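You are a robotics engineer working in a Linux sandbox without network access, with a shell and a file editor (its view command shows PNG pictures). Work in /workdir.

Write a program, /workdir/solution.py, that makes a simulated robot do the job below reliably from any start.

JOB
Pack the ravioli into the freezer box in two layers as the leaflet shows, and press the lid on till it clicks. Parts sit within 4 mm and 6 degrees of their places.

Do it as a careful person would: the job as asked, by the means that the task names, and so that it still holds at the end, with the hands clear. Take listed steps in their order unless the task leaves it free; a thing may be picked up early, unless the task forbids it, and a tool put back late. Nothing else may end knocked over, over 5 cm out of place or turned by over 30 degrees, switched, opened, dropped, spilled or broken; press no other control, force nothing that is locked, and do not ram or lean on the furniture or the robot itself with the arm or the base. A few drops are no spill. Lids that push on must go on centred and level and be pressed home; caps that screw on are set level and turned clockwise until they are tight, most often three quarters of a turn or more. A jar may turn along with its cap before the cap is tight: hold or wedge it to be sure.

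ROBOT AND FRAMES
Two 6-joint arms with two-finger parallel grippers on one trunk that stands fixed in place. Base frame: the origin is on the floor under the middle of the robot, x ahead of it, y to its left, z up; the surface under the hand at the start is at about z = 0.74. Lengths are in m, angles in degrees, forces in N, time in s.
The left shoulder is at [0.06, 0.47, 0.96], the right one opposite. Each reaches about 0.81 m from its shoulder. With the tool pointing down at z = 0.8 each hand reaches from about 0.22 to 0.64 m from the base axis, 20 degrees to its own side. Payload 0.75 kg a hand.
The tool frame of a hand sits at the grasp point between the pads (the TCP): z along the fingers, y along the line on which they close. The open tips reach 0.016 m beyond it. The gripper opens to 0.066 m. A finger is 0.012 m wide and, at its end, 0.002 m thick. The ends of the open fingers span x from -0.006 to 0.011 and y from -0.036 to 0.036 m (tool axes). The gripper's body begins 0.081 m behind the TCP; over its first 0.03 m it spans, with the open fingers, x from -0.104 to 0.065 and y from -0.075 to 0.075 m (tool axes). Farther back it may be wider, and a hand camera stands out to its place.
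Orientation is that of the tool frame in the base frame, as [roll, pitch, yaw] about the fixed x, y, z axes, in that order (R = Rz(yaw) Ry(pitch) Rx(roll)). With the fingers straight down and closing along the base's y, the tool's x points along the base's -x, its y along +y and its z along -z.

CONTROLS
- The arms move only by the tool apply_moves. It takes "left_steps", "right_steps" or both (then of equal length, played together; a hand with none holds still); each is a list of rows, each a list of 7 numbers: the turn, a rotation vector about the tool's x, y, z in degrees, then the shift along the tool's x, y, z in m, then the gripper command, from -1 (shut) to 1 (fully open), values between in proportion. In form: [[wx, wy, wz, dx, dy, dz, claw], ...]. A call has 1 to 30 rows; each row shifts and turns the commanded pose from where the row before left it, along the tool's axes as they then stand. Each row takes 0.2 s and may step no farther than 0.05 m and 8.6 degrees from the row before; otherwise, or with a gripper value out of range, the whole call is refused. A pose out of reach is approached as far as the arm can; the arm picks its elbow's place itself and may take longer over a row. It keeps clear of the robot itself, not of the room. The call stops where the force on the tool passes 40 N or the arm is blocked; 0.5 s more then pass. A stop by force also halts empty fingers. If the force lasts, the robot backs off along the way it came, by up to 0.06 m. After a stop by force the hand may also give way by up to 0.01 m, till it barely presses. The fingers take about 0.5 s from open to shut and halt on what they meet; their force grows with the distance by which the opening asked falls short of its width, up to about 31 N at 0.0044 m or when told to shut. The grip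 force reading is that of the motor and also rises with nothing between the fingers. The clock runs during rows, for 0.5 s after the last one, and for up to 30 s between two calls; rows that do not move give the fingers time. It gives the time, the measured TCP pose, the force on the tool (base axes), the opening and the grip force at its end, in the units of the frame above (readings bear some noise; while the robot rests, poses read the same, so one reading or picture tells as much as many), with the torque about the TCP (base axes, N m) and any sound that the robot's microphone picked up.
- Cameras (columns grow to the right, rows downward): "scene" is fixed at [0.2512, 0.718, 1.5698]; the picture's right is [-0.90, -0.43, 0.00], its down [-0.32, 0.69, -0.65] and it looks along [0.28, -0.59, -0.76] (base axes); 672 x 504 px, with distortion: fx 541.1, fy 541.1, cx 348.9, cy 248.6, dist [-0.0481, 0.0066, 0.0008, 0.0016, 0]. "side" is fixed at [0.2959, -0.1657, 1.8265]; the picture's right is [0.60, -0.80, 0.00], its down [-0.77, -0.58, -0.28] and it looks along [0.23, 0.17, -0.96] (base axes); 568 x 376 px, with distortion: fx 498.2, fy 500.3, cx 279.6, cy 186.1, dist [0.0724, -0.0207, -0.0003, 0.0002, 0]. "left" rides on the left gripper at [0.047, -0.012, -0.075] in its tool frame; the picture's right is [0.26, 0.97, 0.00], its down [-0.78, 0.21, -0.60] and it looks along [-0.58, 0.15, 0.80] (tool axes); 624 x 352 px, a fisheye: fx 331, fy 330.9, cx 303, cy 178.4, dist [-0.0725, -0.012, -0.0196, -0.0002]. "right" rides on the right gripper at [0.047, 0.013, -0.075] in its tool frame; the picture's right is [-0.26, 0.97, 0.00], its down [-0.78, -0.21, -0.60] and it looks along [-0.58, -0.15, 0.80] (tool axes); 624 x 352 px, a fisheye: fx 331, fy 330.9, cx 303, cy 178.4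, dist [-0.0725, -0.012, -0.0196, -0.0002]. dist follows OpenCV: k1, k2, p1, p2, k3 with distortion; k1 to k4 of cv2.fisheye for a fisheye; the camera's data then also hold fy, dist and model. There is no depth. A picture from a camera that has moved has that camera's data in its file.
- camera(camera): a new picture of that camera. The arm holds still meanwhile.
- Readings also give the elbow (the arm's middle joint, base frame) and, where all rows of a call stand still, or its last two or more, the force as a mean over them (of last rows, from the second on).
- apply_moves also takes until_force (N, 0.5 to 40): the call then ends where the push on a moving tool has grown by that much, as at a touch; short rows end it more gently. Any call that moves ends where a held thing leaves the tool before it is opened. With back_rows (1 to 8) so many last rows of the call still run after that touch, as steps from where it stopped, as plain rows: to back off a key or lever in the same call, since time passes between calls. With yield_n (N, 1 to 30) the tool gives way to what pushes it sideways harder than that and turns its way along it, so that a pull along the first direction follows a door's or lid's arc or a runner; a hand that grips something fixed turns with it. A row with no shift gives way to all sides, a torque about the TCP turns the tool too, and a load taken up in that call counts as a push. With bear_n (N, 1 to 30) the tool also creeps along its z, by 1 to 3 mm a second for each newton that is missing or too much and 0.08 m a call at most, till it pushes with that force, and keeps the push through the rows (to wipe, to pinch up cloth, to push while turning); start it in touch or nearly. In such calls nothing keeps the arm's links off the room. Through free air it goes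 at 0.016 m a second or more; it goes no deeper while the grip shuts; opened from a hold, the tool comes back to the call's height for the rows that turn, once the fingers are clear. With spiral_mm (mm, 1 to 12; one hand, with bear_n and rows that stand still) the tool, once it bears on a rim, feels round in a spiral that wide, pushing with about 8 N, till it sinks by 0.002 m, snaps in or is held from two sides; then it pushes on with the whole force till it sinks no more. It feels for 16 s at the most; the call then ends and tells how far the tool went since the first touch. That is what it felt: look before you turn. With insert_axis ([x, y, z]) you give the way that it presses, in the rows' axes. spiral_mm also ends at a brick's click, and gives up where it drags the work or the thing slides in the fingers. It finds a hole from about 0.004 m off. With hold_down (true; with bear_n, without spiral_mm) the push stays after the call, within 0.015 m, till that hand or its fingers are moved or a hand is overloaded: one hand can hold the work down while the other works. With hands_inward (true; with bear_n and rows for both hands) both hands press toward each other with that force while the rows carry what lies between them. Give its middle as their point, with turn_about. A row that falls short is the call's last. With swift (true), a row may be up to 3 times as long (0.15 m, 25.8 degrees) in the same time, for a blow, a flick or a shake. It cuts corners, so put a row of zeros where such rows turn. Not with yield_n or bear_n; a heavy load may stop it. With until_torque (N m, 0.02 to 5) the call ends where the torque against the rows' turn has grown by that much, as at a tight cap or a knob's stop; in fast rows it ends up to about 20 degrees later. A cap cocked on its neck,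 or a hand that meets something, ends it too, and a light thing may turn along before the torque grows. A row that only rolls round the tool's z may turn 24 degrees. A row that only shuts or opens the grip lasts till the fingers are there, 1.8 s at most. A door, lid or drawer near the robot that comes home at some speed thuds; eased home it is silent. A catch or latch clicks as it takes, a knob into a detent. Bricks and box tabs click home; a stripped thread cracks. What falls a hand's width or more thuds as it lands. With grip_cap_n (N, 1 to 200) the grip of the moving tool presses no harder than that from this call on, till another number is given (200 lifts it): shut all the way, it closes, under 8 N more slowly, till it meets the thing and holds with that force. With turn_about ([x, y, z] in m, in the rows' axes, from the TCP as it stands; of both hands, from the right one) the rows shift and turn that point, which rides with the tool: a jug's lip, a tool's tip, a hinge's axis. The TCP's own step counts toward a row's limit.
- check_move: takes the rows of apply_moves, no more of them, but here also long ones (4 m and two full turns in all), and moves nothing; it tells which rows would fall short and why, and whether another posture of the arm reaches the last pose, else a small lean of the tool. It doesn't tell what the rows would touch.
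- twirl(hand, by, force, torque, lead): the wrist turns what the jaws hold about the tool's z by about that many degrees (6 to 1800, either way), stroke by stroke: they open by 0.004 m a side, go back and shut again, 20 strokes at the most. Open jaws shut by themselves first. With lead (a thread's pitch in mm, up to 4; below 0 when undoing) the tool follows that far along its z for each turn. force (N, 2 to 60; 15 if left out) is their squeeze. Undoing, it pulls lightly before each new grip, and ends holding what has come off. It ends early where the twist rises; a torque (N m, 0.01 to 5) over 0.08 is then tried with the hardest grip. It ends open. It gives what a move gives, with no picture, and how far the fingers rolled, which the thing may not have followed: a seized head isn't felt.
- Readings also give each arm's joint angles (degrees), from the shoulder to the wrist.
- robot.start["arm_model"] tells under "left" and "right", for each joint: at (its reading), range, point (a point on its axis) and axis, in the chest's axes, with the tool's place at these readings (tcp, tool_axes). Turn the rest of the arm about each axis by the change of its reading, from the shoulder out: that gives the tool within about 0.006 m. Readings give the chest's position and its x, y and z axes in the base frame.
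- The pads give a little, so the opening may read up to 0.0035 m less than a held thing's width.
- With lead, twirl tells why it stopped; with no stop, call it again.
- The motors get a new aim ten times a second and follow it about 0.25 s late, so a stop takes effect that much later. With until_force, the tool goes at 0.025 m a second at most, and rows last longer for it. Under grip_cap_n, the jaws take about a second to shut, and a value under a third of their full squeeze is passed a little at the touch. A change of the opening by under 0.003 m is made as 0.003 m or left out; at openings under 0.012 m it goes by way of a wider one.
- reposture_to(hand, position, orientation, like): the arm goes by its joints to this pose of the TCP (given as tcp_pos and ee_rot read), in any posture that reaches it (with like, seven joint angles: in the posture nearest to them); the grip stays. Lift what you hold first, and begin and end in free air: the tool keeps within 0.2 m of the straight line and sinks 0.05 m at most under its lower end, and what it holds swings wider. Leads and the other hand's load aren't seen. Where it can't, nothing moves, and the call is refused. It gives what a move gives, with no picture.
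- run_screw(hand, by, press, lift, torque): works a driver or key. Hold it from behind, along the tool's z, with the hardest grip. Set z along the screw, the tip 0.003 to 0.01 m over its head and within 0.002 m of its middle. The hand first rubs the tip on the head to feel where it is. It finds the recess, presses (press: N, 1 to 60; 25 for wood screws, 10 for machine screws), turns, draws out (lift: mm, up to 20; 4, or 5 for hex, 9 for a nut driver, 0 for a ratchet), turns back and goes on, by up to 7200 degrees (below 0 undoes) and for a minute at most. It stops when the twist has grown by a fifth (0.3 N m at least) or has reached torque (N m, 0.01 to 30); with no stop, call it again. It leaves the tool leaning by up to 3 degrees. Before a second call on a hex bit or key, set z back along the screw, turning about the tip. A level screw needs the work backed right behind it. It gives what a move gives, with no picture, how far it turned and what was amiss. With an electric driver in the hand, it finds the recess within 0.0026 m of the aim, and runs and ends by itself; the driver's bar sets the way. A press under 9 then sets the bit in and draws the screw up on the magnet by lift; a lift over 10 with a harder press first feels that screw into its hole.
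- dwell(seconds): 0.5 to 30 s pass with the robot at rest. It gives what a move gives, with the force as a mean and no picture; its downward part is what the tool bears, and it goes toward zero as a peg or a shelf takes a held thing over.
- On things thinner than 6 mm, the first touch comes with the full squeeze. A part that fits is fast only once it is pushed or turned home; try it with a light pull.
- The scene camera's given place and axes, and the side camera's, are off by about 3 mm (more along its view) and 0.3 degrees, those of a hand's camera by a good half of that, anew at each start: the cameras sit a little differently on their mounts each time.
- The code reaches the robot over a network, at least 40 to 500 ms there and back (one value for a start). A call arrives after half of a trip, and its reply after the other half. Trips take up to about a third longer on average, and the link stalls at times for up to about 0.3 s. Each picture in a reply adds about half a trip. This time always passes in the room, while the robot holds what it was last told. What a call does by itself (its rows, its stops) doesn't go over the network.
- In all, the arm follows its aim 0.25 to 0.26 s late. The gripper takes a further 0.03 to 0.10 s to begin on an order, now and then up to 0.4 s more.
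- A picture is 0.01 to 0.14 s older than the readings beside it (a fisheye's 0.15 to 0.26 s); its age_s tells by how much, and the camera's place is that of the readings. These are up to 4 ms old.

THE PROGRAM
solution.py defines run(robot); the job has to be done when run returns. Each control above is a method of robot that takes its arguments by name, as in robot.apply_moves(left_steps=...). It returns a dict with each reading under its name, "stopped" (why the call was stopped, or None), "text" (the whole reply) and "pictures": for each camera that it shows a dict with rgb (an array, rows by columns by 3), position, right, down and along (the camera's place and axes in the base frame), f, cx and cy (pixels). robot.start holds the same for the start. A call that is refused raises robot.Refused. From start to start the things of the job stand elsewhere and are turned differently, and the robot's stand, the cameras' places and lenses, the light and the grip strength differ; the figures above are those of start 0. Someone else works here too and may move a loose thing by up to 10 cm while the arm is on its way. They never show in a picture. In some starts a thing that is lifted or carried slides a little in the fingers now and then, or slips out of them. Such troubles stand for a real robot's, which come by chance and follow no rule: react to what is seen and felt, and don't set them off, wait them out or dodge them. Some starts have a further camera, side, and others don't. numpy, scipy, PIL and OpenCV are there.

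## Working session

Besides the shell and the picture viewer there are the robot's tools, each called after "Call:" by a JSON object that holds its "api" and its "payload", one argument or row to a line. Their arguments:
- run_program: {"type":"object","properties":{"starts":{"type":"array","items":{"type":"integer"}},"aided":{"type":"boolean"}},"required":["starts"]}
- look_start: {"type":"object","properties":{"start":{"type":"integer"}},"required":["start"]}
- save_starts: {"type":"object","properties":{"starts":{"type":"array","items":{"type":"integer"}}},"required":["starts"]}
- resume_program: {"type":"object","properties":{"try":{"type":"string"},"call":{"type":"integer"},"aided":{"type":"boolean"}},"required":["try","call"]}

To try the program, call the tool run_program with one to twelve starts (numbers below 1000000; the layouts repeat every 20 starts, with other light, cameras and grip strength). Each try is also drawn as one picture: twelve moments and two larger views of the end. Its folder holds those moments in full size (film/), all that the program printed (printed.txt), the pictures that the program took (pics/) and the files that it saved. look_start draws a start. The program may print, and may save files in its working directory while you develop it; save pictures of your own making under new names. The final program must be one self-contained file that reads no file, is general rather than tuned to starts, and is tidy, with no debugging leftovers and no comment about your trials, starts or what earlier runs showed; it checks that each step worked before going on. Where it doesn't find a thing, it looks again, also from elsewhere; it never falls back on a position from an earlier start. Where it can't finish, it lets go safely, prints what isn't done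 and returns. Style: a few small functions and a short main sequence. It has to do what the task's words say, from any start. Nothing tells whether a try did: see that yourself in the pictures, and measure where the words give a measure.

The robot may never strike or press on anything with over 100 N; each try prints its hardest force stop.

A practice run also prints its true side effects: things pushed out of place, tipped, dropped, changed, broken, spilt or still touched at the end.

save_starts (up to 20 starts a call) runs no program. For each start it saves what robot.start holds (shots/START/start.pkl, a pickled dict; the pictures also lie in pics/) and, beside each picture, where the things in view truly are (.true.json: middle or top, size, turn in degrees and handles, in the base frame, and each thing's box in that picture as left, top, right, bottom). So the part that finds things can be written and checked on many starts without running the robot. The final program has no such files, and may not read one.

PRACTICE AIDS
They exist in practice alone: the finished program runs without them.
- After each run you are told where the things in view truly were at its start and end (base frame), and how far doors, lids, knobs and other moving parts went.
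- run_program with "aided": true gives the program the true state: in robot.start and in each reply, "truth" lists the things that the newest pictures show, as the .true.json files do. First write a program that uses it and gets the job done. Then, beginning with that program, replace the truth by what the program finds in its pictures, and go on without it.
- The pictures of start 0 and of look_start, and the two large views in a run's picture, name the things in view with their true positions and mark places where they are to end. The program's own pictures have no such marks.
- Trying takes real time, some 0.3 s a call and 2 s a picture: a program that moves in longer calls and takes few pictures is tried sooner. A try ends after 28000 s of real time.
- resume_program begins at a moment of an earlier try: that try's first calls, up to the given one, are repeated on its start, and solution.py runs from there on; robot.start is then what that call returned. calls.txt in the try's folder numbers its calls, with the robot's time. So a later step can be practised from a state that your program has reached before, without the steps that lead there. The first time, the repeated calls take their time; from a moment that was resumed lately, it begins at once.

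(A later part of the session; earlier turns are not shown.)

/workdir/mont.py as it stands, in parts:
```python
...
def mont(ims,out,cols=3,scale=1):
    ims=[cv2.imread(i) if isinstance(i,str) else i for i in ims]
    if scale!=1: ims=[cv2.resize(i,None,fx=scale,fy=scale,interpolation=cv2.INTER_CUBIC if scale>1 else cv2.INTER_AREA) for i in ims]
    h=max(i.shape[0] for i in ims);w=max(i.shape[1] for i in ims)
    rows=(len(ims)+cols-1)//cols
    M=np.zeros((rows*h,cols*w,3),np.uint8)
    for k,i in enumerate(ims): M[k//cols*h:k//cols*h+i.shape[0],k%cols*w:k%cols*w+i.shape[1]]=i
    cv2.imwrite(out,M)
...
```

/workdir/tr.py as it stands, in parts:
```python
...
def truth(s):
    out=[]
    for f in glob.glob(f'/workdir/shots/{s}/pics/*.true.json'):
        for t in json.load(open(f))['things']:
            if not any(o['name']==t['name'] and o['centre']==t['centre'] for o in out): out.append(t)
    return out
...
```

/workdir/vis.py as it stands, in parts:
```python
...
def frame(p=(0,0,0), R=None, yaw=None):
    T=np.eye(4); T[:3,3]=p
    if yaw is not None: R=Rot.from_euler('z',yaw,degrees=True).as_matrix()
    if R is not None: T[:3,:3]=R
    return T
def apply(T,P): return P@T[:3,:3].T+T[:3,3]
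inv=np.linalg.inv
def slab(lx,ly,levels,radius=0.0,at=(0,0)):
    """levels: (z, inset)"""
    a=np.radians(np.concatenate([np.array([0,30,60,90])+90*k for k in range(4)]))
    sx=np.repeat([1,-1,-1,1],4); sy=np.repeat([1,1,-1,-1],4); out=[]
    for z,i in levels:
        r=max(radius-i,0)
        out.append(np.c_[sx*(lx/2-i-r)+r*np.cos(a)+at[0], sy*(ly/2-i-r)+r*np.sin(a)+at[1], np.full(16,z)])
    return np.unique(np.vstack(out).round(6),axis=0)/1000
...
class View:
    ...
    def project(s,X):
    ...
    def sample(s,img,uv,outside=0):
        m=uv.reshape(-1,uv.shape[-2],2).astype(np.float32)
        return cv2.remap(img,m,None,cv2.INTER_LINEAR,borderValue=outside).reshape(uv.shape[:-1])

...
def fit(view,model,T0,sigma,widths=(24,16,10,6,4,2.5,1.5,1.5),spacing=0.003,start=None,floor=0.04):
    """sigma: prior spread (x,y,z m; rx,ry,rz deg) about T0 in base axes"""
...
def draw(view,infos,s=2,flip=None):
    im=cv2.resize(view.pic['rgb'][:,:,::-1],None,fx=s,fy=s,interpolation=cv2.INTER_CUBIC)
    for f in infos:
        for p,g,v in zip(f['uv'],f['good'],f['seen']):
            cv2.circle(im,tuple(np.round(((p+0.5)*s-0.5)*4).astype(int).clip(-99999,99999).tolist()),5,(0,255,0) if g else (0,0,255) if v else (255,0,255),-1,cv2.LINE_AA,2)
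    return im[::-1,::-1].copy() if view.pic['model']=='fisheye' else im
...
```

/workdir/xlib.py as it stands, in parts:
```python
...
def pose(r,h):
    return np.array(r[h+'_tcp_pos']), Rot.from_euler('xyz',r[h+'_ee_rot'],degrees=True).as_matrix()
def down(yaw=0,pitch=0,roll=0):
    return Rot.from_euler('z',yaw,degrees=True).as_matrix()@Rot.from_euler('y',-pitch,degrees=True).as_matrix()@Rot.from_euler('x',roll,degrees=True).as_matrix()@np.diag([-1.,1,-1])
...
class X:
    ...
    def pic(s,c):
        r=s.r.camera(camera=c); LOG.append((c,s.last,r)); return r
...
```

View /workdir/v/a.png

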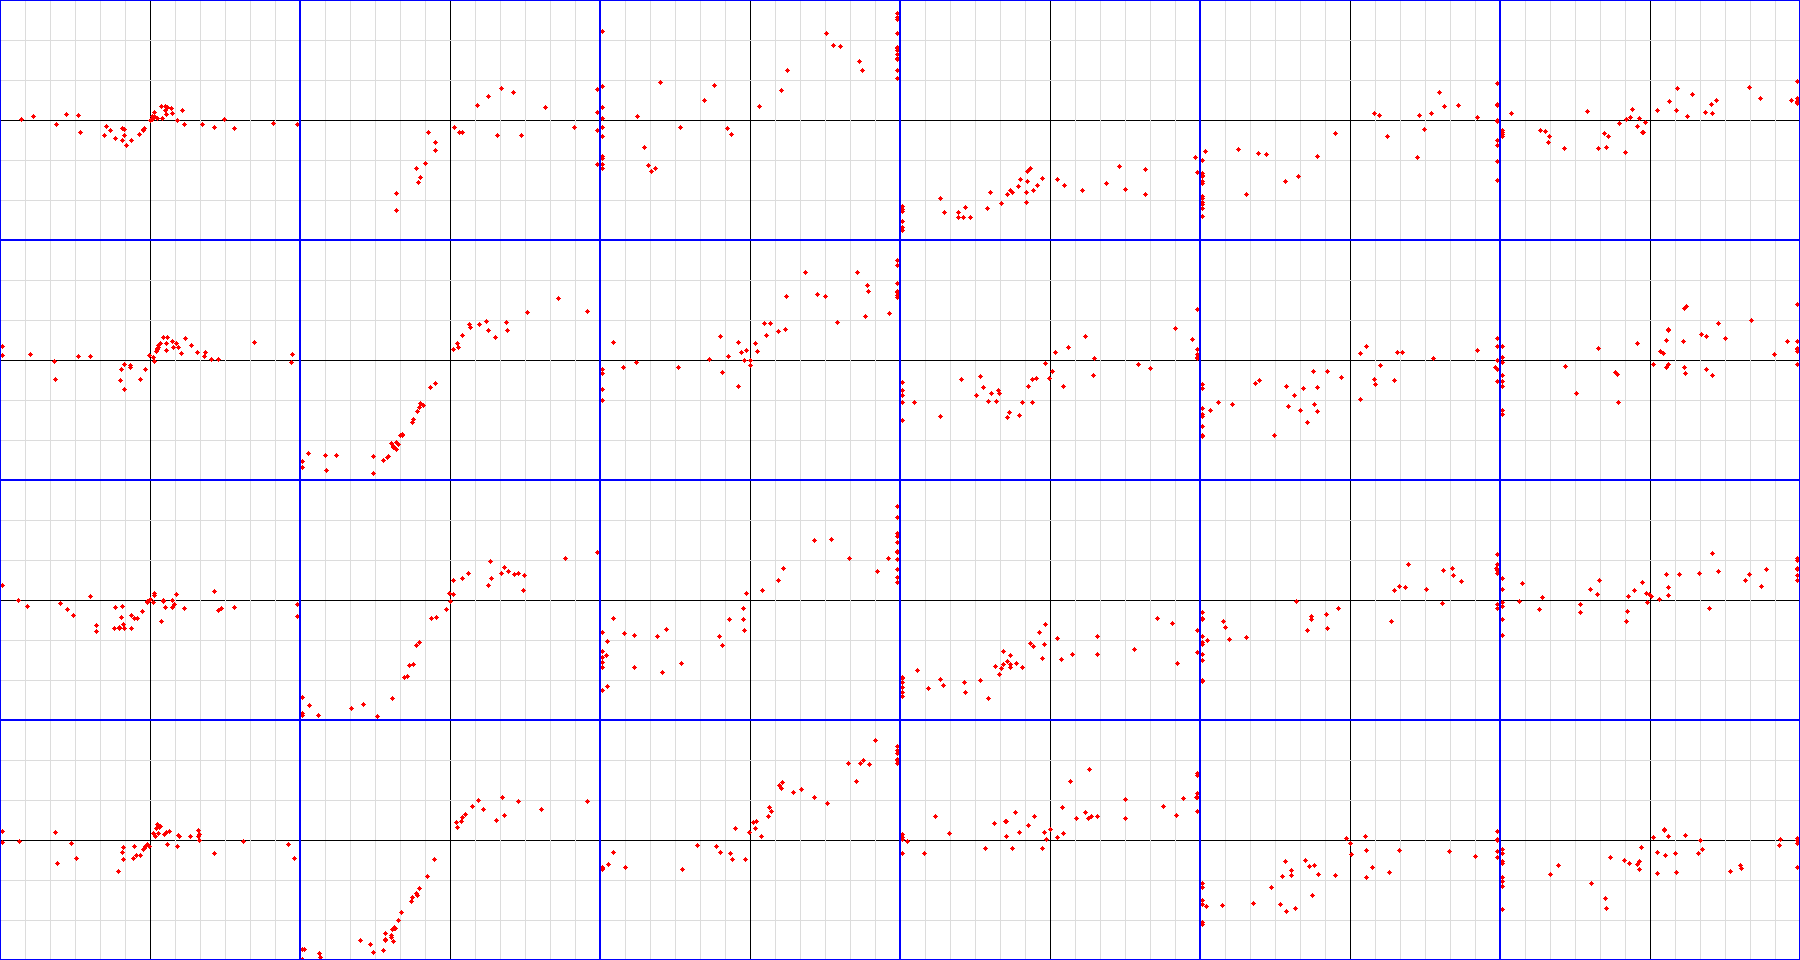

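```bash
cd /workdir; cat > t4.py <<'E'
import pickle,itertools
from vis import *; from mont import mont; from xlib import pose
np.set_printoptions(suppress=True,linewidth=160)
def LID(lx=199,ly=139,h=9,r=7,e=3): return [(slab(lx,ly,[(0,0.5),(0.5,0),(h-e,0),(h-0.3*e,0.3*e),(h,e)],r),'blue')]
def SHELF(h=12): return [(slab(183,123,[(0,1),(1,0),(h-.5,0),(h,0.5)],4),'white')]
def multi(v,M,T0,tcp):
    best=None
    for rv in ([0,0,0],[0,4,0],[0,-4,0],[4,0,0],[-4,0,0],[0,0,4],[0,0,-4]):
        R=Rot.from_rotvec(rv,degrees=True).as_matrix()
        T,f=fit(v,M,T0,[.015,.015,.015,4,4,4],start=frame(tcp-R@tcp,R)@T0)
        if best is None or f['score']>best[1]['score']: best=T,f
    return best
ims=[];S=[]
for run,D in (('004_start0',(0.4,0)),('004_start12',(0.35,-0.1))):
    L=pickle.load(open(f'runs/{run}/log.pkl','rb'))
    for i,(c,last,r) in enumerate(L[:15]):
        v=View(r['pictures'][c]); p,R=pose(last,c)
        if i<10: M=LID(); T0=frame([D[0]+0.2,D[1]-0.265,0.752],yaw=90)
        else: M=SHELF(); T0=frame([D[0]+0.047,D[1]-0.26,0.752],yaw=92)
        T,f=multi(v,M,T0,p)
        E=T0@inv(T)  # read -> true
        rv=Rot.from_matrix(E[:3,:3]).as_rotvec(degrees=True)
        print(i,last[c+'_joint angles'],'base',rv.round(1),'tool',(R.T@rv).round(1),'tcp',((apply(E,p)-p)*1000).round(1),round(f['score'],2),(f['cov']*[1e3,1e3,1e3,57,57,57]).round(1)[3:])
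        S.append((run,i,T,f['score']))
        if run=='004_start0' and i in(0,2,4,6,9,10,11,12,14): ims.append(draw(v,[f],1))
pickle.dump(S,open('S.pkl','wb'))
mont(ims,'v/a.png',3)
E
python3 t4.py
```

```text
0 [20.6, 48.1, 0.0, 54.7, 0.6, 77.3, 20.5] base [-1.3 -3.1 -0.1] tool [ 1.3 -3.1  0.1] tcp [-9.9  0.6  2.2] 0.98 [0.9 0.7 0.6]
1 [16.6, 39.4, 0.0, 73.7, 6.1, 59.7, -31.0] base [-1.4 -2.6 -0.6] tool [ 2.9 -0.9  0.2] tcp [-5.2 -2.7  1.1] 0.98 [0.6 1.  0.4]
2 [17.9, 51.7, 0.0, 47.7, 0.8, 80.8, -71.6] base [-0.4 -2.5 -0.6] tool [2.5 0.4 0.6] tcp [-4.6 -4.3 -0.6] 0.98 [0.6 0.7 0.3]
3 [18.0, 57.4, 0.0, 36.7, 0.8, 86.0, -116.8] base [-1.2 -2.1 -1. ] tool [0.6 2.3 1. ] tcp [-4.7 -1.5  0. ] 0.98 [0.6 1.2 0.4]
4 [8.8, 48.5, 0.0, 58.5, 18.3, 72.8, -86.8] base [-1.7 -1.9  0.2] tool [ 1.7  1.8 -0.7] tcp [-4.  -4.1 -1.5] 0.98 [0.3 0.6 0.2]
5 [30.4, 43.8, 0.0, 64.2, -16.9, 68.3, 81.0] base [-0.2 -3.2  0.5] tool [-2.1 -2.4  0.1] tcp [-7.7  1.2  1.2] 0.98 [0.6 0.7 0.5]
6 [21.6, 56.7, 0.0, 38.1, 0.7, 85.5, 111.4] base [-0.9 -2.3 -0.3] tool [-2.3 -0.9  0.3] tcp [-6.8 -3.4 -1.1] 0.97 [1.6 0.9 0.8]
7 [21.0, 61.0, 0.0, 29.7, 0.9, 89.2, 150.5] base [-0.7 -1.4 -0.4] tool [-1.5  0.3  0.4] tcp [-5.2 -2.6 -0.9] 0.98 [0.9 1.5 0.6]
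8 [21.6, 53.1, 0.0, 47.7, 0.8, 80.7, 67.1] base [-1.  -2.5 -0.7] tool [-1.2 -2.4  0.7] tcp [-5.4 -3.5  0.1] 0.97 [0.7 0.9 0.4]
9 [24.9, 31.0, 0.0, 90.3, -11.3, 42.3, 32.8] base [ 0.1 -2.4 -0.2] tool [-0.  -2.4  0.2] tcp [-7.   1.4  2.3] 0.98 [0.6 0.3 0.6]
10 [29.7, 24.2, 0.0, 99.5, 0.6, 56.5, 29.3] base [-0.4 -3.2  0.3] tool [ 0.4 -3.2 -0.3] tcp [5.7 2.5 2.9] 0.97 [1.2 1.  0.7]
11 [26.3, 24.1, 0.0, 98.0, 0.8, 58.0, -64.0] base [ 4.1 -0.3  2.2] tool [ 0.2 -4.1 -2.2] tcp [5.5 1.6 2.3] 0.89 [0.9 0.8 0.3]
12 [12.4, 21.4, 0.0, 106.8, 26.0, 51.3, -93.9] base [2.7 0.  3.5] tool [-1.3 -2.6 -3.4] tcp [ 5.  -7.9 -2.4] 0.85 [0.4 0.7 0.3]
13 [30.5, 26.7, 0.0, 93.0, 0.8, 59.8, 119.9] base [-0.5 -2.7  0.7] tool [-2.7 -0.5 -0.8] tcp [-1.1  4.   2.2] 0.98 [0.6 0.7 0.3]
14 [38.7, 12.1, 0.0, 121.2, -22.2, 33.4, 56.7] base [-0.5  2.9 -0. ] tool [ 0.5  2.8 -0.2] tcp [ 4.  12.9  5.3] 0.89 [0.7 0.4 0.7]
0 [11.6, 31.6, 0.0, 85.0, 0.3, 63.9, 11.7] base [-0.2 -0.2 -0.7] tool [ 0.2 -0.2  0.7] tcp [-16.9  48.    2.1] 0.98 [0.6 0.5 0.3]
1 [5.6, 27.0, 0.0, 95.6, 8.8, 50.9, -44.2] base [ 0.1 -0.  -0.7] tool [ 0.1 -0.1  0.7] tcp [-20.2  57.1   1.3] 0.98 [0.5 0.5 0.5]
2 [8.6, 34.9, 0.0, 79.2, 0.9, 66.1, -81.4] base [ 1.1  0.8 -0.4] tool [-0.8 -1.1  0.4] tcp [-17.7  52.    2.6] 0.97 [1.1 0.9 0.6]
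3 [9.0, 37.9, 0.0, 73.9, 0.8, 68.5, -125.9] base [-0.   0.1 -0.8] tool [-0.1 -0.1  0.8] tcp [-18.3  54.2   2.2] 0.97 [1.2 1.1 0.6]
4 [-1.7, 36.3, 0.0, 80.6, 19.0, 66.1, -100.2] base [ 0.8  1.  -0.4] tool [-0.8 -0.8  0.6] tcp [-18.1  52.    1.4] 0.97 [0.8 0.6 0.5]
5 [22.5, 27.2, 0.0, 94.4, -18.6, 53.3, 78.1] base [-0.4 -0.6 -0.7] tool [ 0.1 -0.7  0.7] tcp [-17.6  59.9   1.5] 0.98 [0.5 0.7 0.3]
6 [13.3, 36.2, 0.0, 76.6, 0.4, 67.2, 102.8] base [-0.8 -0.1 -0.7] tool [-0.1 -0.8  0.7] tcp [-15.8  58.2   1.4] 0.98 [0.3 0.7 0.3]
7 [12.5, 38.4, 0.0, 72.6, 0.7, 69.0, 141.9] base [-0.6  0.7 -0.9] tool [ 0.2 -0.9  0.9] tcp [-14.2  56.1   1.6] 0.98 [0.6 2.9 0.4]
8 [12.8, 35.0, 0.0, 80.9, 0.8, 65.1, 58.0] base [-0.5 -0.1 -0.8] tool [ 0.3 -0.5  0.9] tcp [-16.3  58.6   1.5] 0.98 [0.5 0.8 0.3]
9 [14.7, 18.3, 0.0, 111.6, -8.4, 31.8, 21.6] base [ 0.6 -4.  -0.6] tool [-0.4 -4.   0.7] tcp [-18.6  43.5 -12.4] 0.81 [0.7 1.7 0.5]
10 [19.1, 10.6, 0.0, 120.5, 0.5, 49.1, 19.1] base [15.9  3.9 -0.6] tool [-15.9   4.    0.6] tcp [  4.3 -36.6  -4.2] 0.62 [0.9 1.1 0.8]
11 [15.1, 11.0, 0.0, 118.9, 0.5, 50.0, -75.3] base [4.2 2.7 1.4] tool [-2.7 -4.2 -1.4] tcp [ 2.2 -5.9  4.9] 0.89 [0.7 0.8 0.3]
12 [-2.3, 11.1, 0.0, 121.1, 26.4, 50.8, -110.1] base [-0.1  1.  -0.5] tool [-0.8  0.1  0.8] tcp [-2.8 14.1  3.5] 0.94 [1.4 0.9 0.7]
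13 [20.9, 12.8, 0.0, 115.9, 0.6, 51.0, 110.6] base [-1.1 -0.4 -0.5] tool [-0.5 -1.1  0.5] tcp [0.4 2.2 3.9] 0.97 [1.5 0.9 0.6]
14 [27.7, -2.9, 0.0, 141.5, -21.3, 25.4, 46.3] base [-0.9  7.9 -0.1] tool [ 1.   7.9 -0.2] tcp [5.8 3.6 5.4] 0.74 [0.8 0.4 0.7]
```

View /workdir/v/a.png

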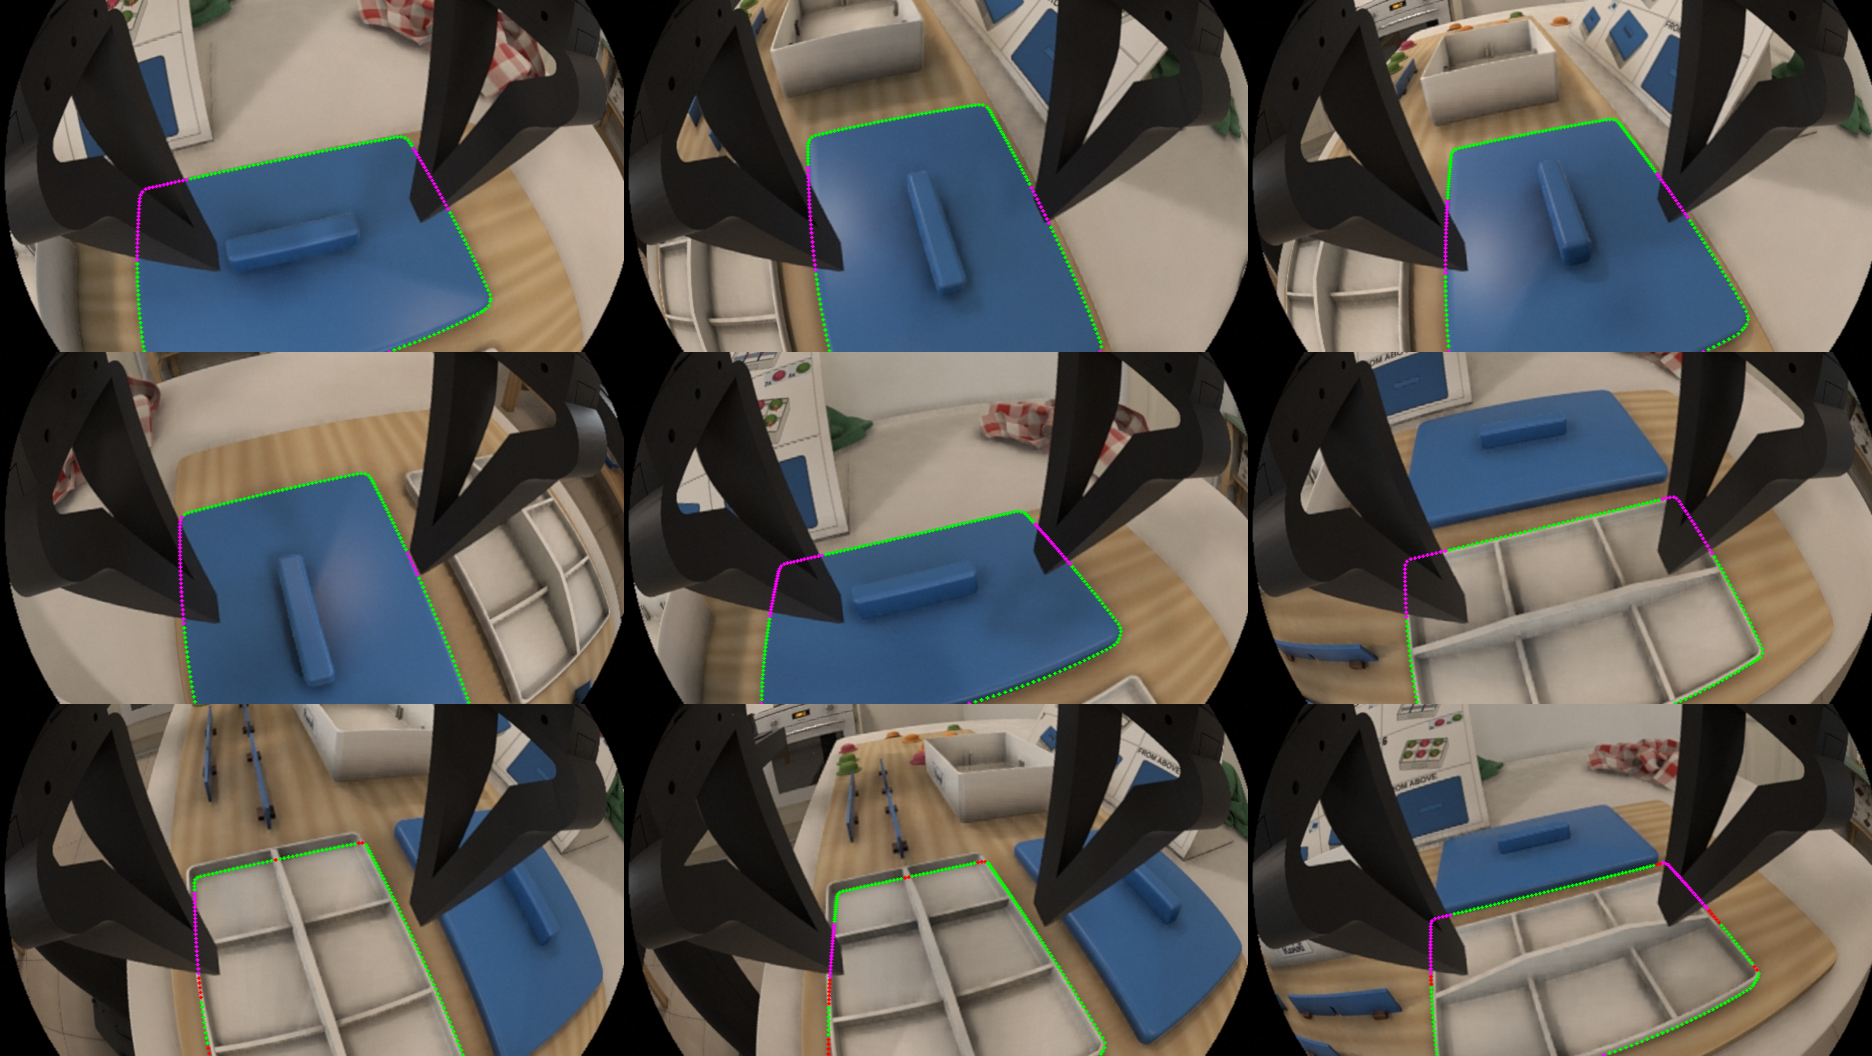

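```bash
cd /workdir; cat > t5.py <<'E'
import pickle
from vis import *; from mont import mont; from xlib import pose
np.set_printoptions(suppress=True,linewidth=160)
S=pickle.load(open('S.pkl','rb'))
L=pickle.load(open(f'runs/004_start0/log.pkl','rb'))
def ortho(v,T,o,a,b,ra,rb,res=0.25,grid=10):
    A=np.arange(*ra,res);B=np.arange(*rb,res)[::-1]
    G=(np.array(o)+A[None,:,None]*np.array(a)+B[:,None,None]*np.array(b))/1000
    im=v.sample(v.pic['rgb'],v.project(apply(T,G)).astype(np.float32).reshape(len(B),len(A),2)[...,None,:].reshape(len(B),len(A),2)) if False else cv2.remap(v.pic['rgb'],v.project(apply(T,G)).astype(np.float32),None,cv2.INTER_CUBIC)
    im=(255*(im[:,:,::-1]/255.)**0.7).astype(np.uint8).copy()
    for x in range(-200,200,grid):
        for y in range(-200,200,grid):
            if ra[0]<=x<ra[1] and rb[0]<=y<rb[1]: cv2.circle(im,(int((x-ra[0])/res),int((rb[1]-y)/res)),2 if x==0 or y==0 else 1,(0,0,255),-1)
    return im
if __name__=='__main__':
    V=lambda i:(View(L[i][2]['pictures'][L[i][0]]),S[i][2])
    ims=[ortho(*V(9),(0,6,0),(1,0,0),(0,0,1),(-100,100),(-10,50),.3),ortho(*V(0),(0,6,0),(1,0,0),(0,0,1),(-100,100),(-10,50),.3),ortho(*V(10),(0,1.5,0),(1,0,0),(0,0,1),(-100,100),(-10,50),.3),
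      ortho(*V(4),(0,0,23),(1,0,0),(0,1,0),(-100,100),(-30,30),.3),ortho(*V(6),(0,0,23),(1,0,0),(0,1,0),(-100,100),(-30,30),.3),ortho(*V(0),(0,0,23),(1,0,0),(0,1,0),(-100,100),(-30,30),.3)]
    mont(ims,'v/a.png',3)
    ims=[ortho(*V(10),(0,0,12),(1,0,0),(0,1,0),(-100,100),(-70,70),.3),ortho(*V(13),(0,0,12),(1,0,0),(0,1,0),(-100,100),(-70,70),.3)]
    L2=pickle.load(open('runs/002_start0/log.pkl','rb')); P=[list(r['pictures'].values())[0]['rgb'][::-1,::-1,::-1].copy() for r in L2 if r['pictures']]
    ims.append(cv2.resize(P[17][140:256,200:366],None,fx=4,fy=4,interpolation=cv2.INTER_CUBIC))
    a=cv2.imread('v/a.png'); mont(ims,'v/b.png',3); b=cv2.imread('v/b.png'); cv2.imwrite('v/a.png',np.vstack([a[:,:1990],b[:,:1990]]))
E
python3 t5.py
cat > t6.py <<'E'
import pickle
from vis import *; from mont import mont; from xlib import pose
np.set_printoptions(suppress=True,linewidth=160)
ims=[]
for s in range(0,20,2):
    d=pickle.load(open(f'shots/{s}/start.pkl','rb'))
    for h in('left','right'):
        v=View(d['pictures'][h]); T=frame(*pose(d,h))
        for sy in(1,-1):
            uv=v.project(apply(T,np.array([[0.006,sy*0.033,0.016],[-0.006,sy*0.033,0.016],[0.011,sy*0.033,0.016]])))
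            c=uv[0].round().astype(int); im=cv2.resize(v.pic['rgb'][c[1]-20:c[1]+40,c[0]-30:c[0]+30,::-1],None,fx=3,fy=3,interpolation=cv2.INTER_CUBIC)
            for q in uv: cv2.circle(im,tuple(((q-c+[30.5,20.5])*3).astype(int).tolist()),2,(0,255,0),-1)
            ims.append(im)
    print(s,(inv(T)@v.T)[:3,3].round(4),d['pictures'][h]['f'],d['pictures'][h]['cx'],d['pictures'][h]['dist'],d['left_width'])
mont([ims[4*i+j] for j in range(4) for i in range(10)],'v/b.png',10)
E
python3 t6.py
```

```text
0 [ 0.0476  0.013  -0.0758] 331.0 303.0 [-0.0725 -0.012  -0.0196 -0.0002] 0.0661
2 [ 0.0465  0.0125 -0.0755] 331.0 303.0 [-0.0725 -0.012  -0.0196 -0.0002] 0.066
4 [ 0.0465  0.0127 -0.0755] 331.0 303.0 [-0.0725 -0.012  -0.0196 -0.0002] 0.066
6 [ 0.0474  0.0116 -0.0756] 331.0 303.0 [-0.0725 -0.012  -0.0196 -0.0002] 0.066
8 [ 0.0472  0.0131 -0.0756] 331.0 303.0 [-0.0725 -0.012  -0.0196 -0.0002] 0.0661
10 [ 0.0467  0.0122 -0.0756] 331.0 303.0 [-0.0725 -0.012  -0.0196 -0.0002] 0.066
12 [ 0.0468  0.012  -0.0756] 331.0 303.0 [-0.0725 -0.012  -0.0196 -0.0002] 0.066
14 [ 0.0475  0.013  -0.0758] 331.0 303.0 [-0.0725 -0.012  -0.0196 -0.0002] 0.066
16 [ 0.0469  0.0132 -0.0759] 331.0 303.0 [-0.0725 -0.012  -0.0196 -0.0002] 0.066
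18 [ 0.047   0.0132 -0.0758] 331.0 303.0 [-0.0725 -0.012  -0.0196 -0.0002] 0.0661
```

View /workdir/v/a.png

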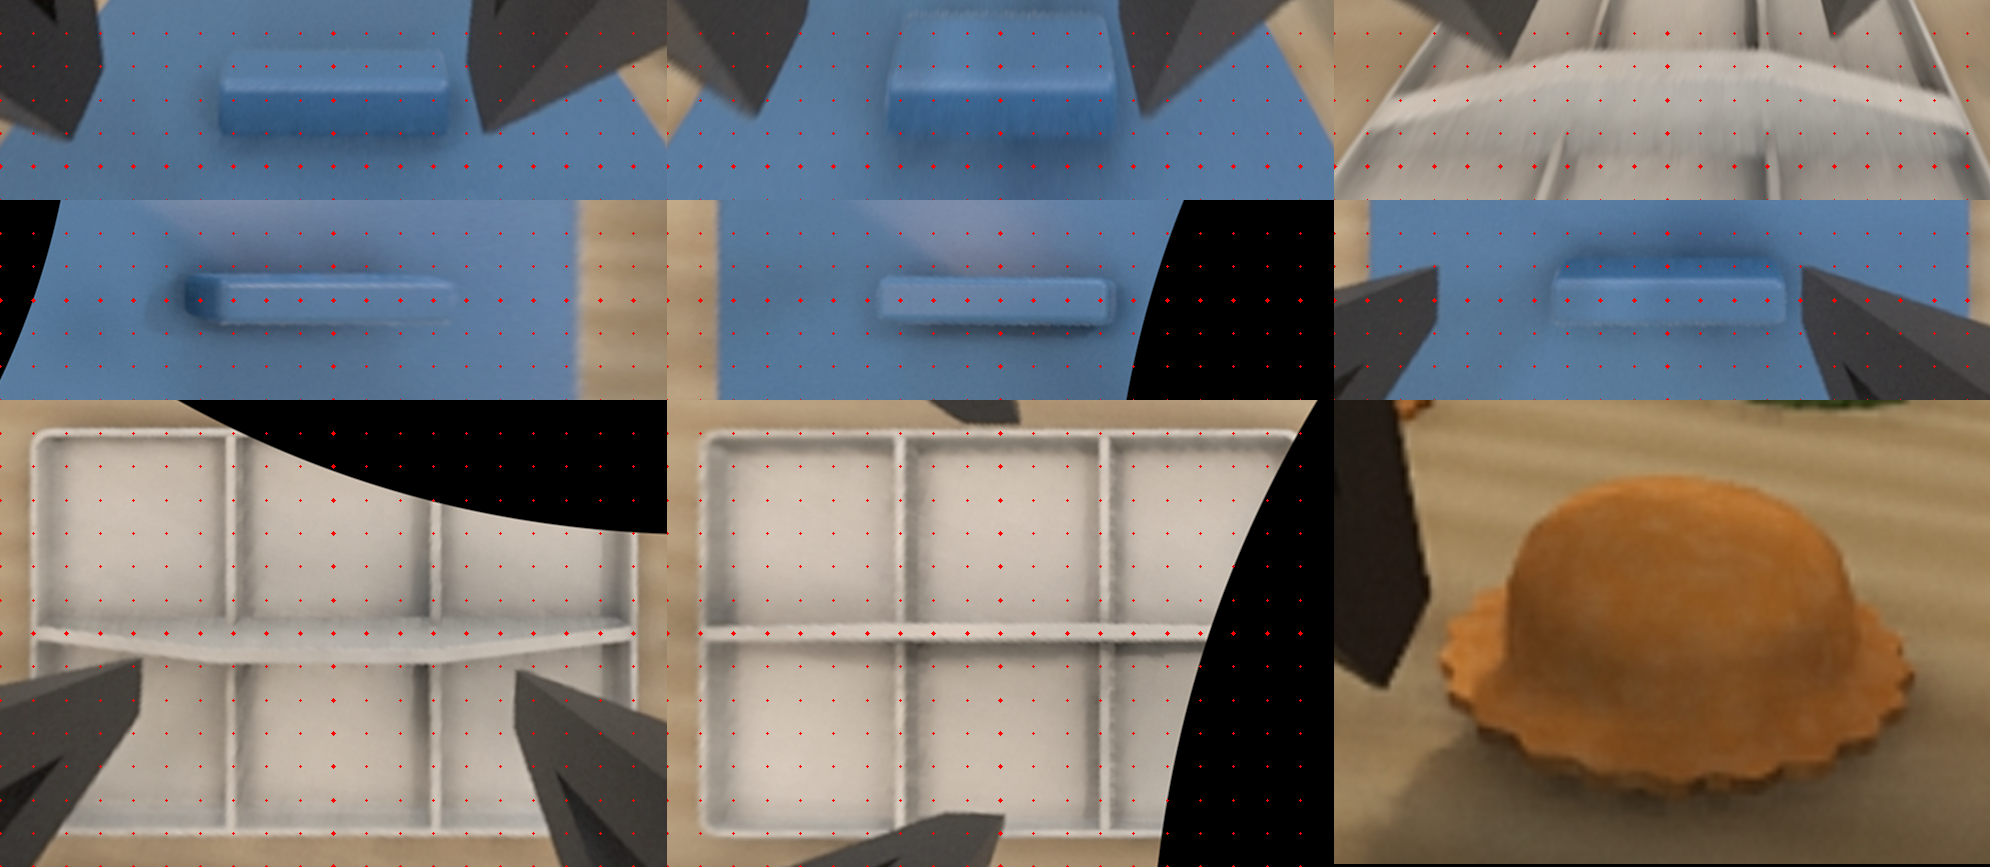

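View /workdir/v/b.png

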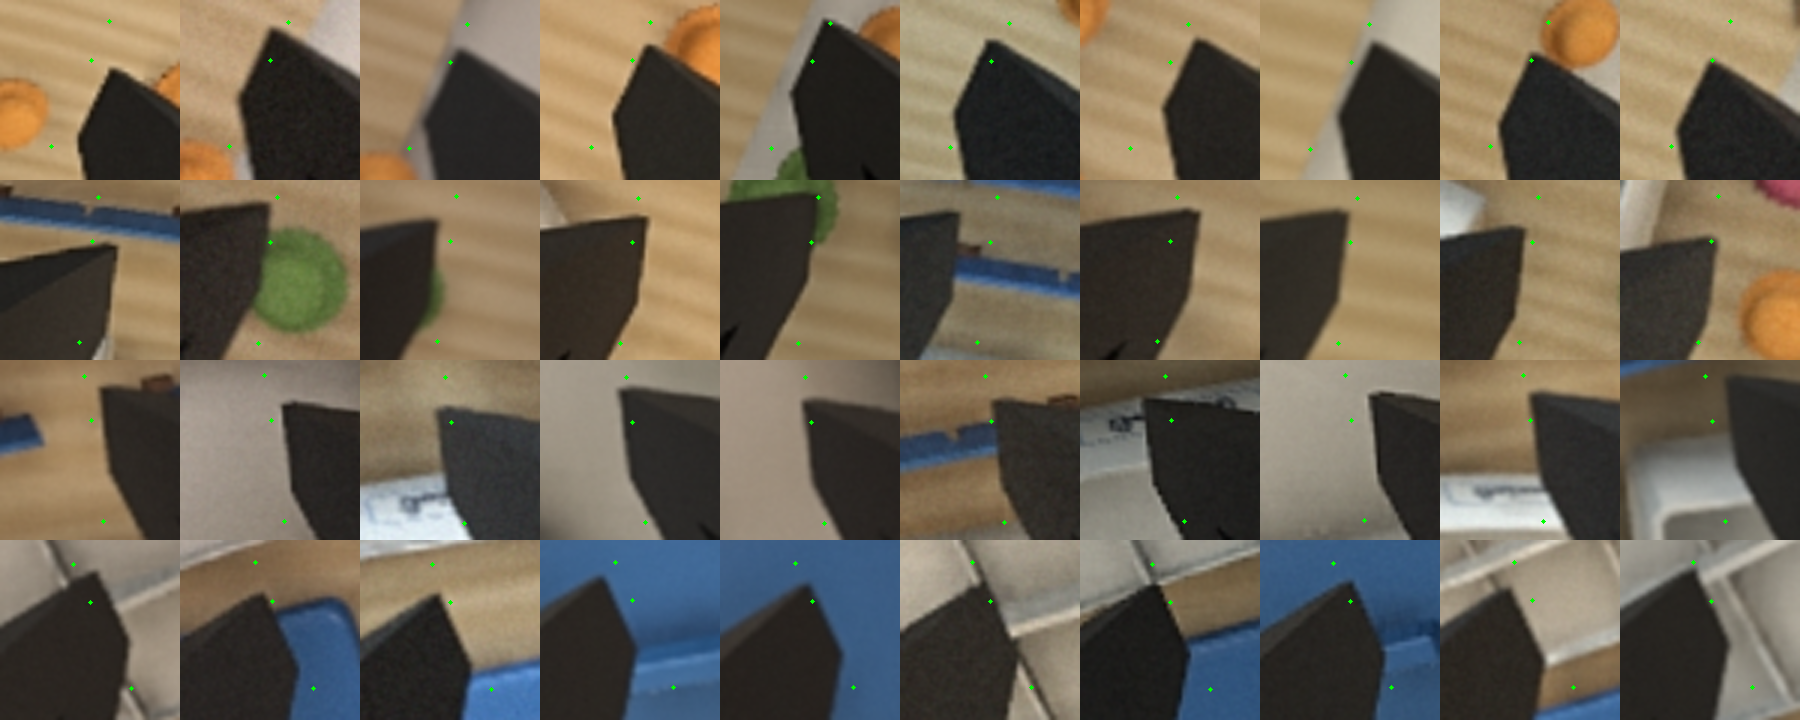

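```bash
cd /workdir; cat > t7.py <<'E'
import pickle
from vis import *; from tr import truth
from xlib import pose
np.set_printoptions(suppress=True,linewidth=160,precision=2)
A={}
for s in range(20):
    d=pickle.load(open(f'shots/{s}/start.pkl','rb')); T=truth(s); D=[t for t in T if t['name']=='long divider'][0]['centre']
    for c in('scene','side'):
        v=View(d['pictures'][c]); rgb=v.rgb; gain=np.percentile(rgb.min(2),90); L=np.log(rgb/gain+0.06)
        m=rgb.min(2); w=np.median(L[m>np.percentile(m,85)],0); L=L-w
        C=np.dstack([L[...,0]-L[...,1],L[...,1]-L[...,2],L.mean(2)]).astype(np.float32)
        pts=[(t['name'].split()[0],np.array(t['centre'])+[0,0,0.004]) for t in T if 'raviolo' in t['name']]
        pts+=[('lid',[D[0]+.17,D[1]-.22,.762]),('wood',[D[0]+.1,D[1]-.41,.752]),('wood',[D[0]+.27,D[1]-.13,.752]),('div',[D[0],D[1],.765]),('shelf',[D[0]+.03,D[1]-.26,.755]),('box',np.array(T[0]['centre'])+[0,0,.02]),('table',[D[0]+.1,D[1]-.55,.74])]
        for n,p in pts:
            u=v.project(np.array([p],float))[0].round().astype(int)
            if 0<=u[0]<C.shape[1] and 0<=u[1]<C.shape[0] and C[u[1],u[0],2]>-1.3: A.setdefault(n,[]).append(C[u[1],u[0]])
for n,a in A.items(): print(n,len(a),*np.percentile(a,[5,50,95],axis=0).T)
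# finger model
from scipy.optimize import least_squares
def fingers(k):
    xa,xb,y0,xa1,xb1,yi,yo,t=k
    return [(np.array([[x,s*y,16] for x in(xa,xb) for y in(y0,y0+t)]+[[x,s*y,-4] for x in(xa1,xb1) for y in(yi,yo)])/1000,'finger') for s in(1,-1)]
V=[]
for s in range(20):
    d=pickle.load(open(f'shots/{s}/start.pkl','rb'))
    for h in('left','right'):
        v=View(d['pictures'][h]); v.hidden[:]=0; v.maps['finger']=-np.clip(np.log(v.rgb.max(2)+12),3.8,4.8).astype(np.float32); V.append((v,frame(*pose(d,h))))
k=np.array([-1.5,8.5,33.2,-5.5,16,35,43,1.0]); cur=[T for v,T in V]
def ev(k,w,keep=False):
    c=0;O=[]
    for i,(v,T0) in enumerate(V):
        T,f=fit(v,fingers(k),T0,[.003]*3+[.02]*3,widths=w,start=cur[i],spacing=0.0015)
        low=apply(inv(T),f['X'])[:,2]>-0.003
        c+=np.mean(np.where(f['good'],np.minimum(f['res']**2,1.4),1.4)[low]); O.append((inv(T0)@T)[:3,3])
        if keep: cur[i]=T
    return c/len(V),np.array(O)*1000
c,O=ev(k,(8,6,4,2.5,1.5),True); print(c,O.mean(0),O.std(0))
for step in(1.5,.8,.8,.4,.2):
    for j in (0,2,3,4,5,6,7):
        for sg in(1,-1):
            while True:
                k2=k.copy();k2[j]+=sg*step; c2,_=ev(k2,(2,1.5))
                if c2<c-1e-3 and k2[7]>=0: k,c=k2,c2
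                else: break
    c,O=ev(k,(2,1.5),True); print(step,k,round(c,3),O[::2].mean(0),O[1::2].mean(0),O.std(0),abs(O).max(0))
E
time python3 t7.py
```

```text
orange 231 [0.29 0.38 0.41] [0.38 0.63 0.67] [-0.84 -0.41 -0.33]
green 115 [-0.24 -0.23 -0.18] [0.5  0.53 0.57] [-0.86 -0.61 -0.52]
pink 76 [0.62 0.67 0.7 ] [-0.23 -0.2  -0.16] [-0.88 -0.5  -0.38]
lid 36 [-0.53 -0.45 -0.13] [-0.44 -0.41 -0.18] [-1.07 -0.65 -0.48]
wood 75 [0.01 0.12 0.16] [0.01 0.22 0.27] [-1.   -0.37 -0.21]
div 37 [-0.24 -0.04  0.08] [-0.29 -0.09  0.11] [-1.26 -0.84 -0.56]
shelf 38 [-0.01  0.01  0.05] [-0.03  0.02  0.05] [-1.26 -0.19 -0.06]
box 39 [-0.01  0.01  0.02] [0.   0.02 0.04] [-0.45 -0.16  0.03]
table 34 [-0.01  0.01  0.03] [-0.    0.02  0.05] [-1.   -0.06  0.04]
0.8302407171949623 [-1.53 -0.11 -0.65] [1.58 1.26 1.75]
1.5 [ 1.5  8.5 33.2 -5.5 19.  35.  43.   1. ] 0.554 [-2.82  0.02 -0.19] [-2.46 -0.19 -0.01] [1.59 1.26 1.67] [5.96 2.8  3.73]
0.8 [ 1.5  8.5 33.2 -5.5 19.  35.  43.   1. ] 0.557 [-2.89  0.01 -0.34] [-2.6  -0.19 -0.32] [1.6  1.26 1.62] [6.13 2.79 3.51]
0.8 [ 1.5  8.5 33.2 -5.5 19.  35.  43.   1. ] 0.563 [-2.91 -0.   -0.41] [-2.65 -0.18 -0.41] [1.6  1.26 1.61] [6.24 2.8  3.44]
0.4 [ 1.5  8.5 33.2 -5.5 19.  35.  43.   1. ] 0.568 [-2.92 -0.   -0.45] [-2.66 -0.18 -0.45] [1.61 1.26 1.61] [6.25 2.8  3.36]
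0.2 [ 1.5  8.5 33.  -5.5 19.  35.  43.   1. ] 0.563 [-2.81 -0.05 -0.91] [-2.52 -0.13 -0.84] [1.6  1.25 1.59] [6.08 2.84 3.73]
real	0m16.294s
user	0m15.380s
sys	0m0.847s
```

```bash
cd /workdir; cat > t8.py <<'E'
import pickle
from vis import *; from mont import mont; from xlib import pose; from t5 import ortho
L=pickle.load(open('runs/003_start0/log.pkl','rb'))
ims=[]
for i,o,a in ((0,(0,42,0),(1,0,0)),(1,(0,0,0),(0,1,0)),(2,(0,0,0),(0,1,0))):
    c,last,r=L[i]; v=View(r['pictures'][c]); T=frame(*pose(last,'right'))
    im=ortho(v,T,o,a,(0,0,-1),(-70,70),(-40,90),0.22,10)
    ims.append((255*(im/255.)**0.7).astype(np.uint8))
mont(ims,'v/a.png',3)
E
python3 t8.py
```

```text
(no output)
```

View /workdir/v/a.png

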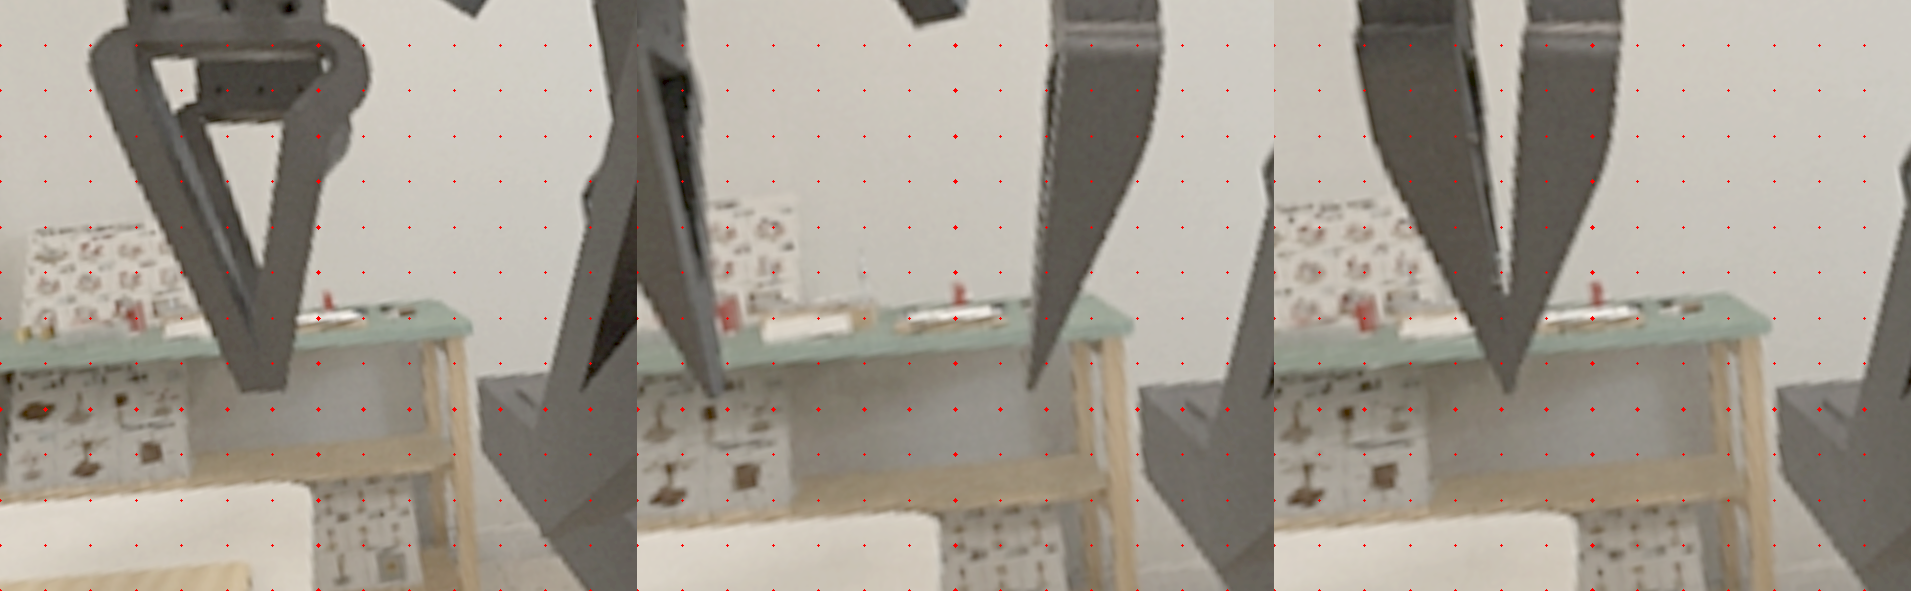

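```bash
cd /workdir; cat > t9.py <<'E'
import numpy as np
from xlib import down
def pts(w):
    out=[]
    for h in np.arange(0,76,.5):
        xs=(-5-0.43*min(h,68),5+max(0.27*h,0.33*h))
        yo=w/2+1+min(0.45*h,25)
        out+=[[x,s*yo,-h] for x in xs for s in(1,-1)]
    return np.array(out)
for name,div,rim in(('low',22,51),):
  for tipz in(6,8,10,12):
    for lean in(-30,-25,-20,-15,15,20,25,30):
        best=None
        for hd in range(-180,180,5):
            P=pts(38)@down(hd,lean).T+[0,0,tipz]
            w=31.5-P[P[:,2]<rim][:,:2].max(); d=30.3+P[P[:,2]<div][:,:2].min()
            if best is None or min(w,d)>best[0]: best=min(w,d),hd,round(w,1),round(d,1)
        print(tipz,lean,best[1:],end=' | ')
    print()
E
python3 t9.py | sed 's/np.float64//g'
```

```text
6 -30 (-170, (-5.6), (-6.8)) | 6 -25 (-105, (-5.5), (-6.0)) | 6 -20 (-155, (-4.8), (-5.7)) | 6 -15 (-135, (-1.0), (-3.2)) | 6 15 (45, (-3.4), (-1.4)) | 6 20 (45, (-0.3), (-3.5)) | 6 25 (15, (-5.6), (-4.8)) | 6 30 (80, (-5.4), (-5.2)) | 
8 -30 (-170, (-4.8), (-5.0)) | 8 -25 (-165, (-4.7), (-4.4)) | 8 -20 (-135, (2.5), (-3.7)) | 8 -15 (-135, (-0.3), (-1.2)) | 8 15 (45, (-2.6), (0.4)) | 8 20 (45, (0.5), (-2.0)) | 8 25 (70, (-4.3), (-4.1)) | 8 30 (80, (-4.5), (-3.8)) | 
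10 -30 (-170, (-4.0), (-3.2)) | 10 -25 (-160, (-2.9), (-3.4)) | 10 -20 (-135, (3.1), (-1.5)) | 10 -15 (-135, (0.4), (0.4)) | 10 15 (45, (-1.7), (1.8)) | 10 20 (45, (1.0), (-0.0)) | 10 25 (45, (3.7), (-2.0)) | 10 30 (15, (-3.2), (-3.2)) | 
12 -30 (-165, (-2.2), (-2.7)) | 12 -25 (-135, (6.1), (-1.8)) | 12 -20 (-135, (3.7), (0.6)) | 12 -15 (-135, (1.1), (2.4)) | 12 15 (45, (-1.1), (3.7)) | 12 20 (45, (1.7), (1.9)) | 12 25 (45, (4.3), (0.1)) | 12 30 (20, (-1.5), (-2.1)) | 
```

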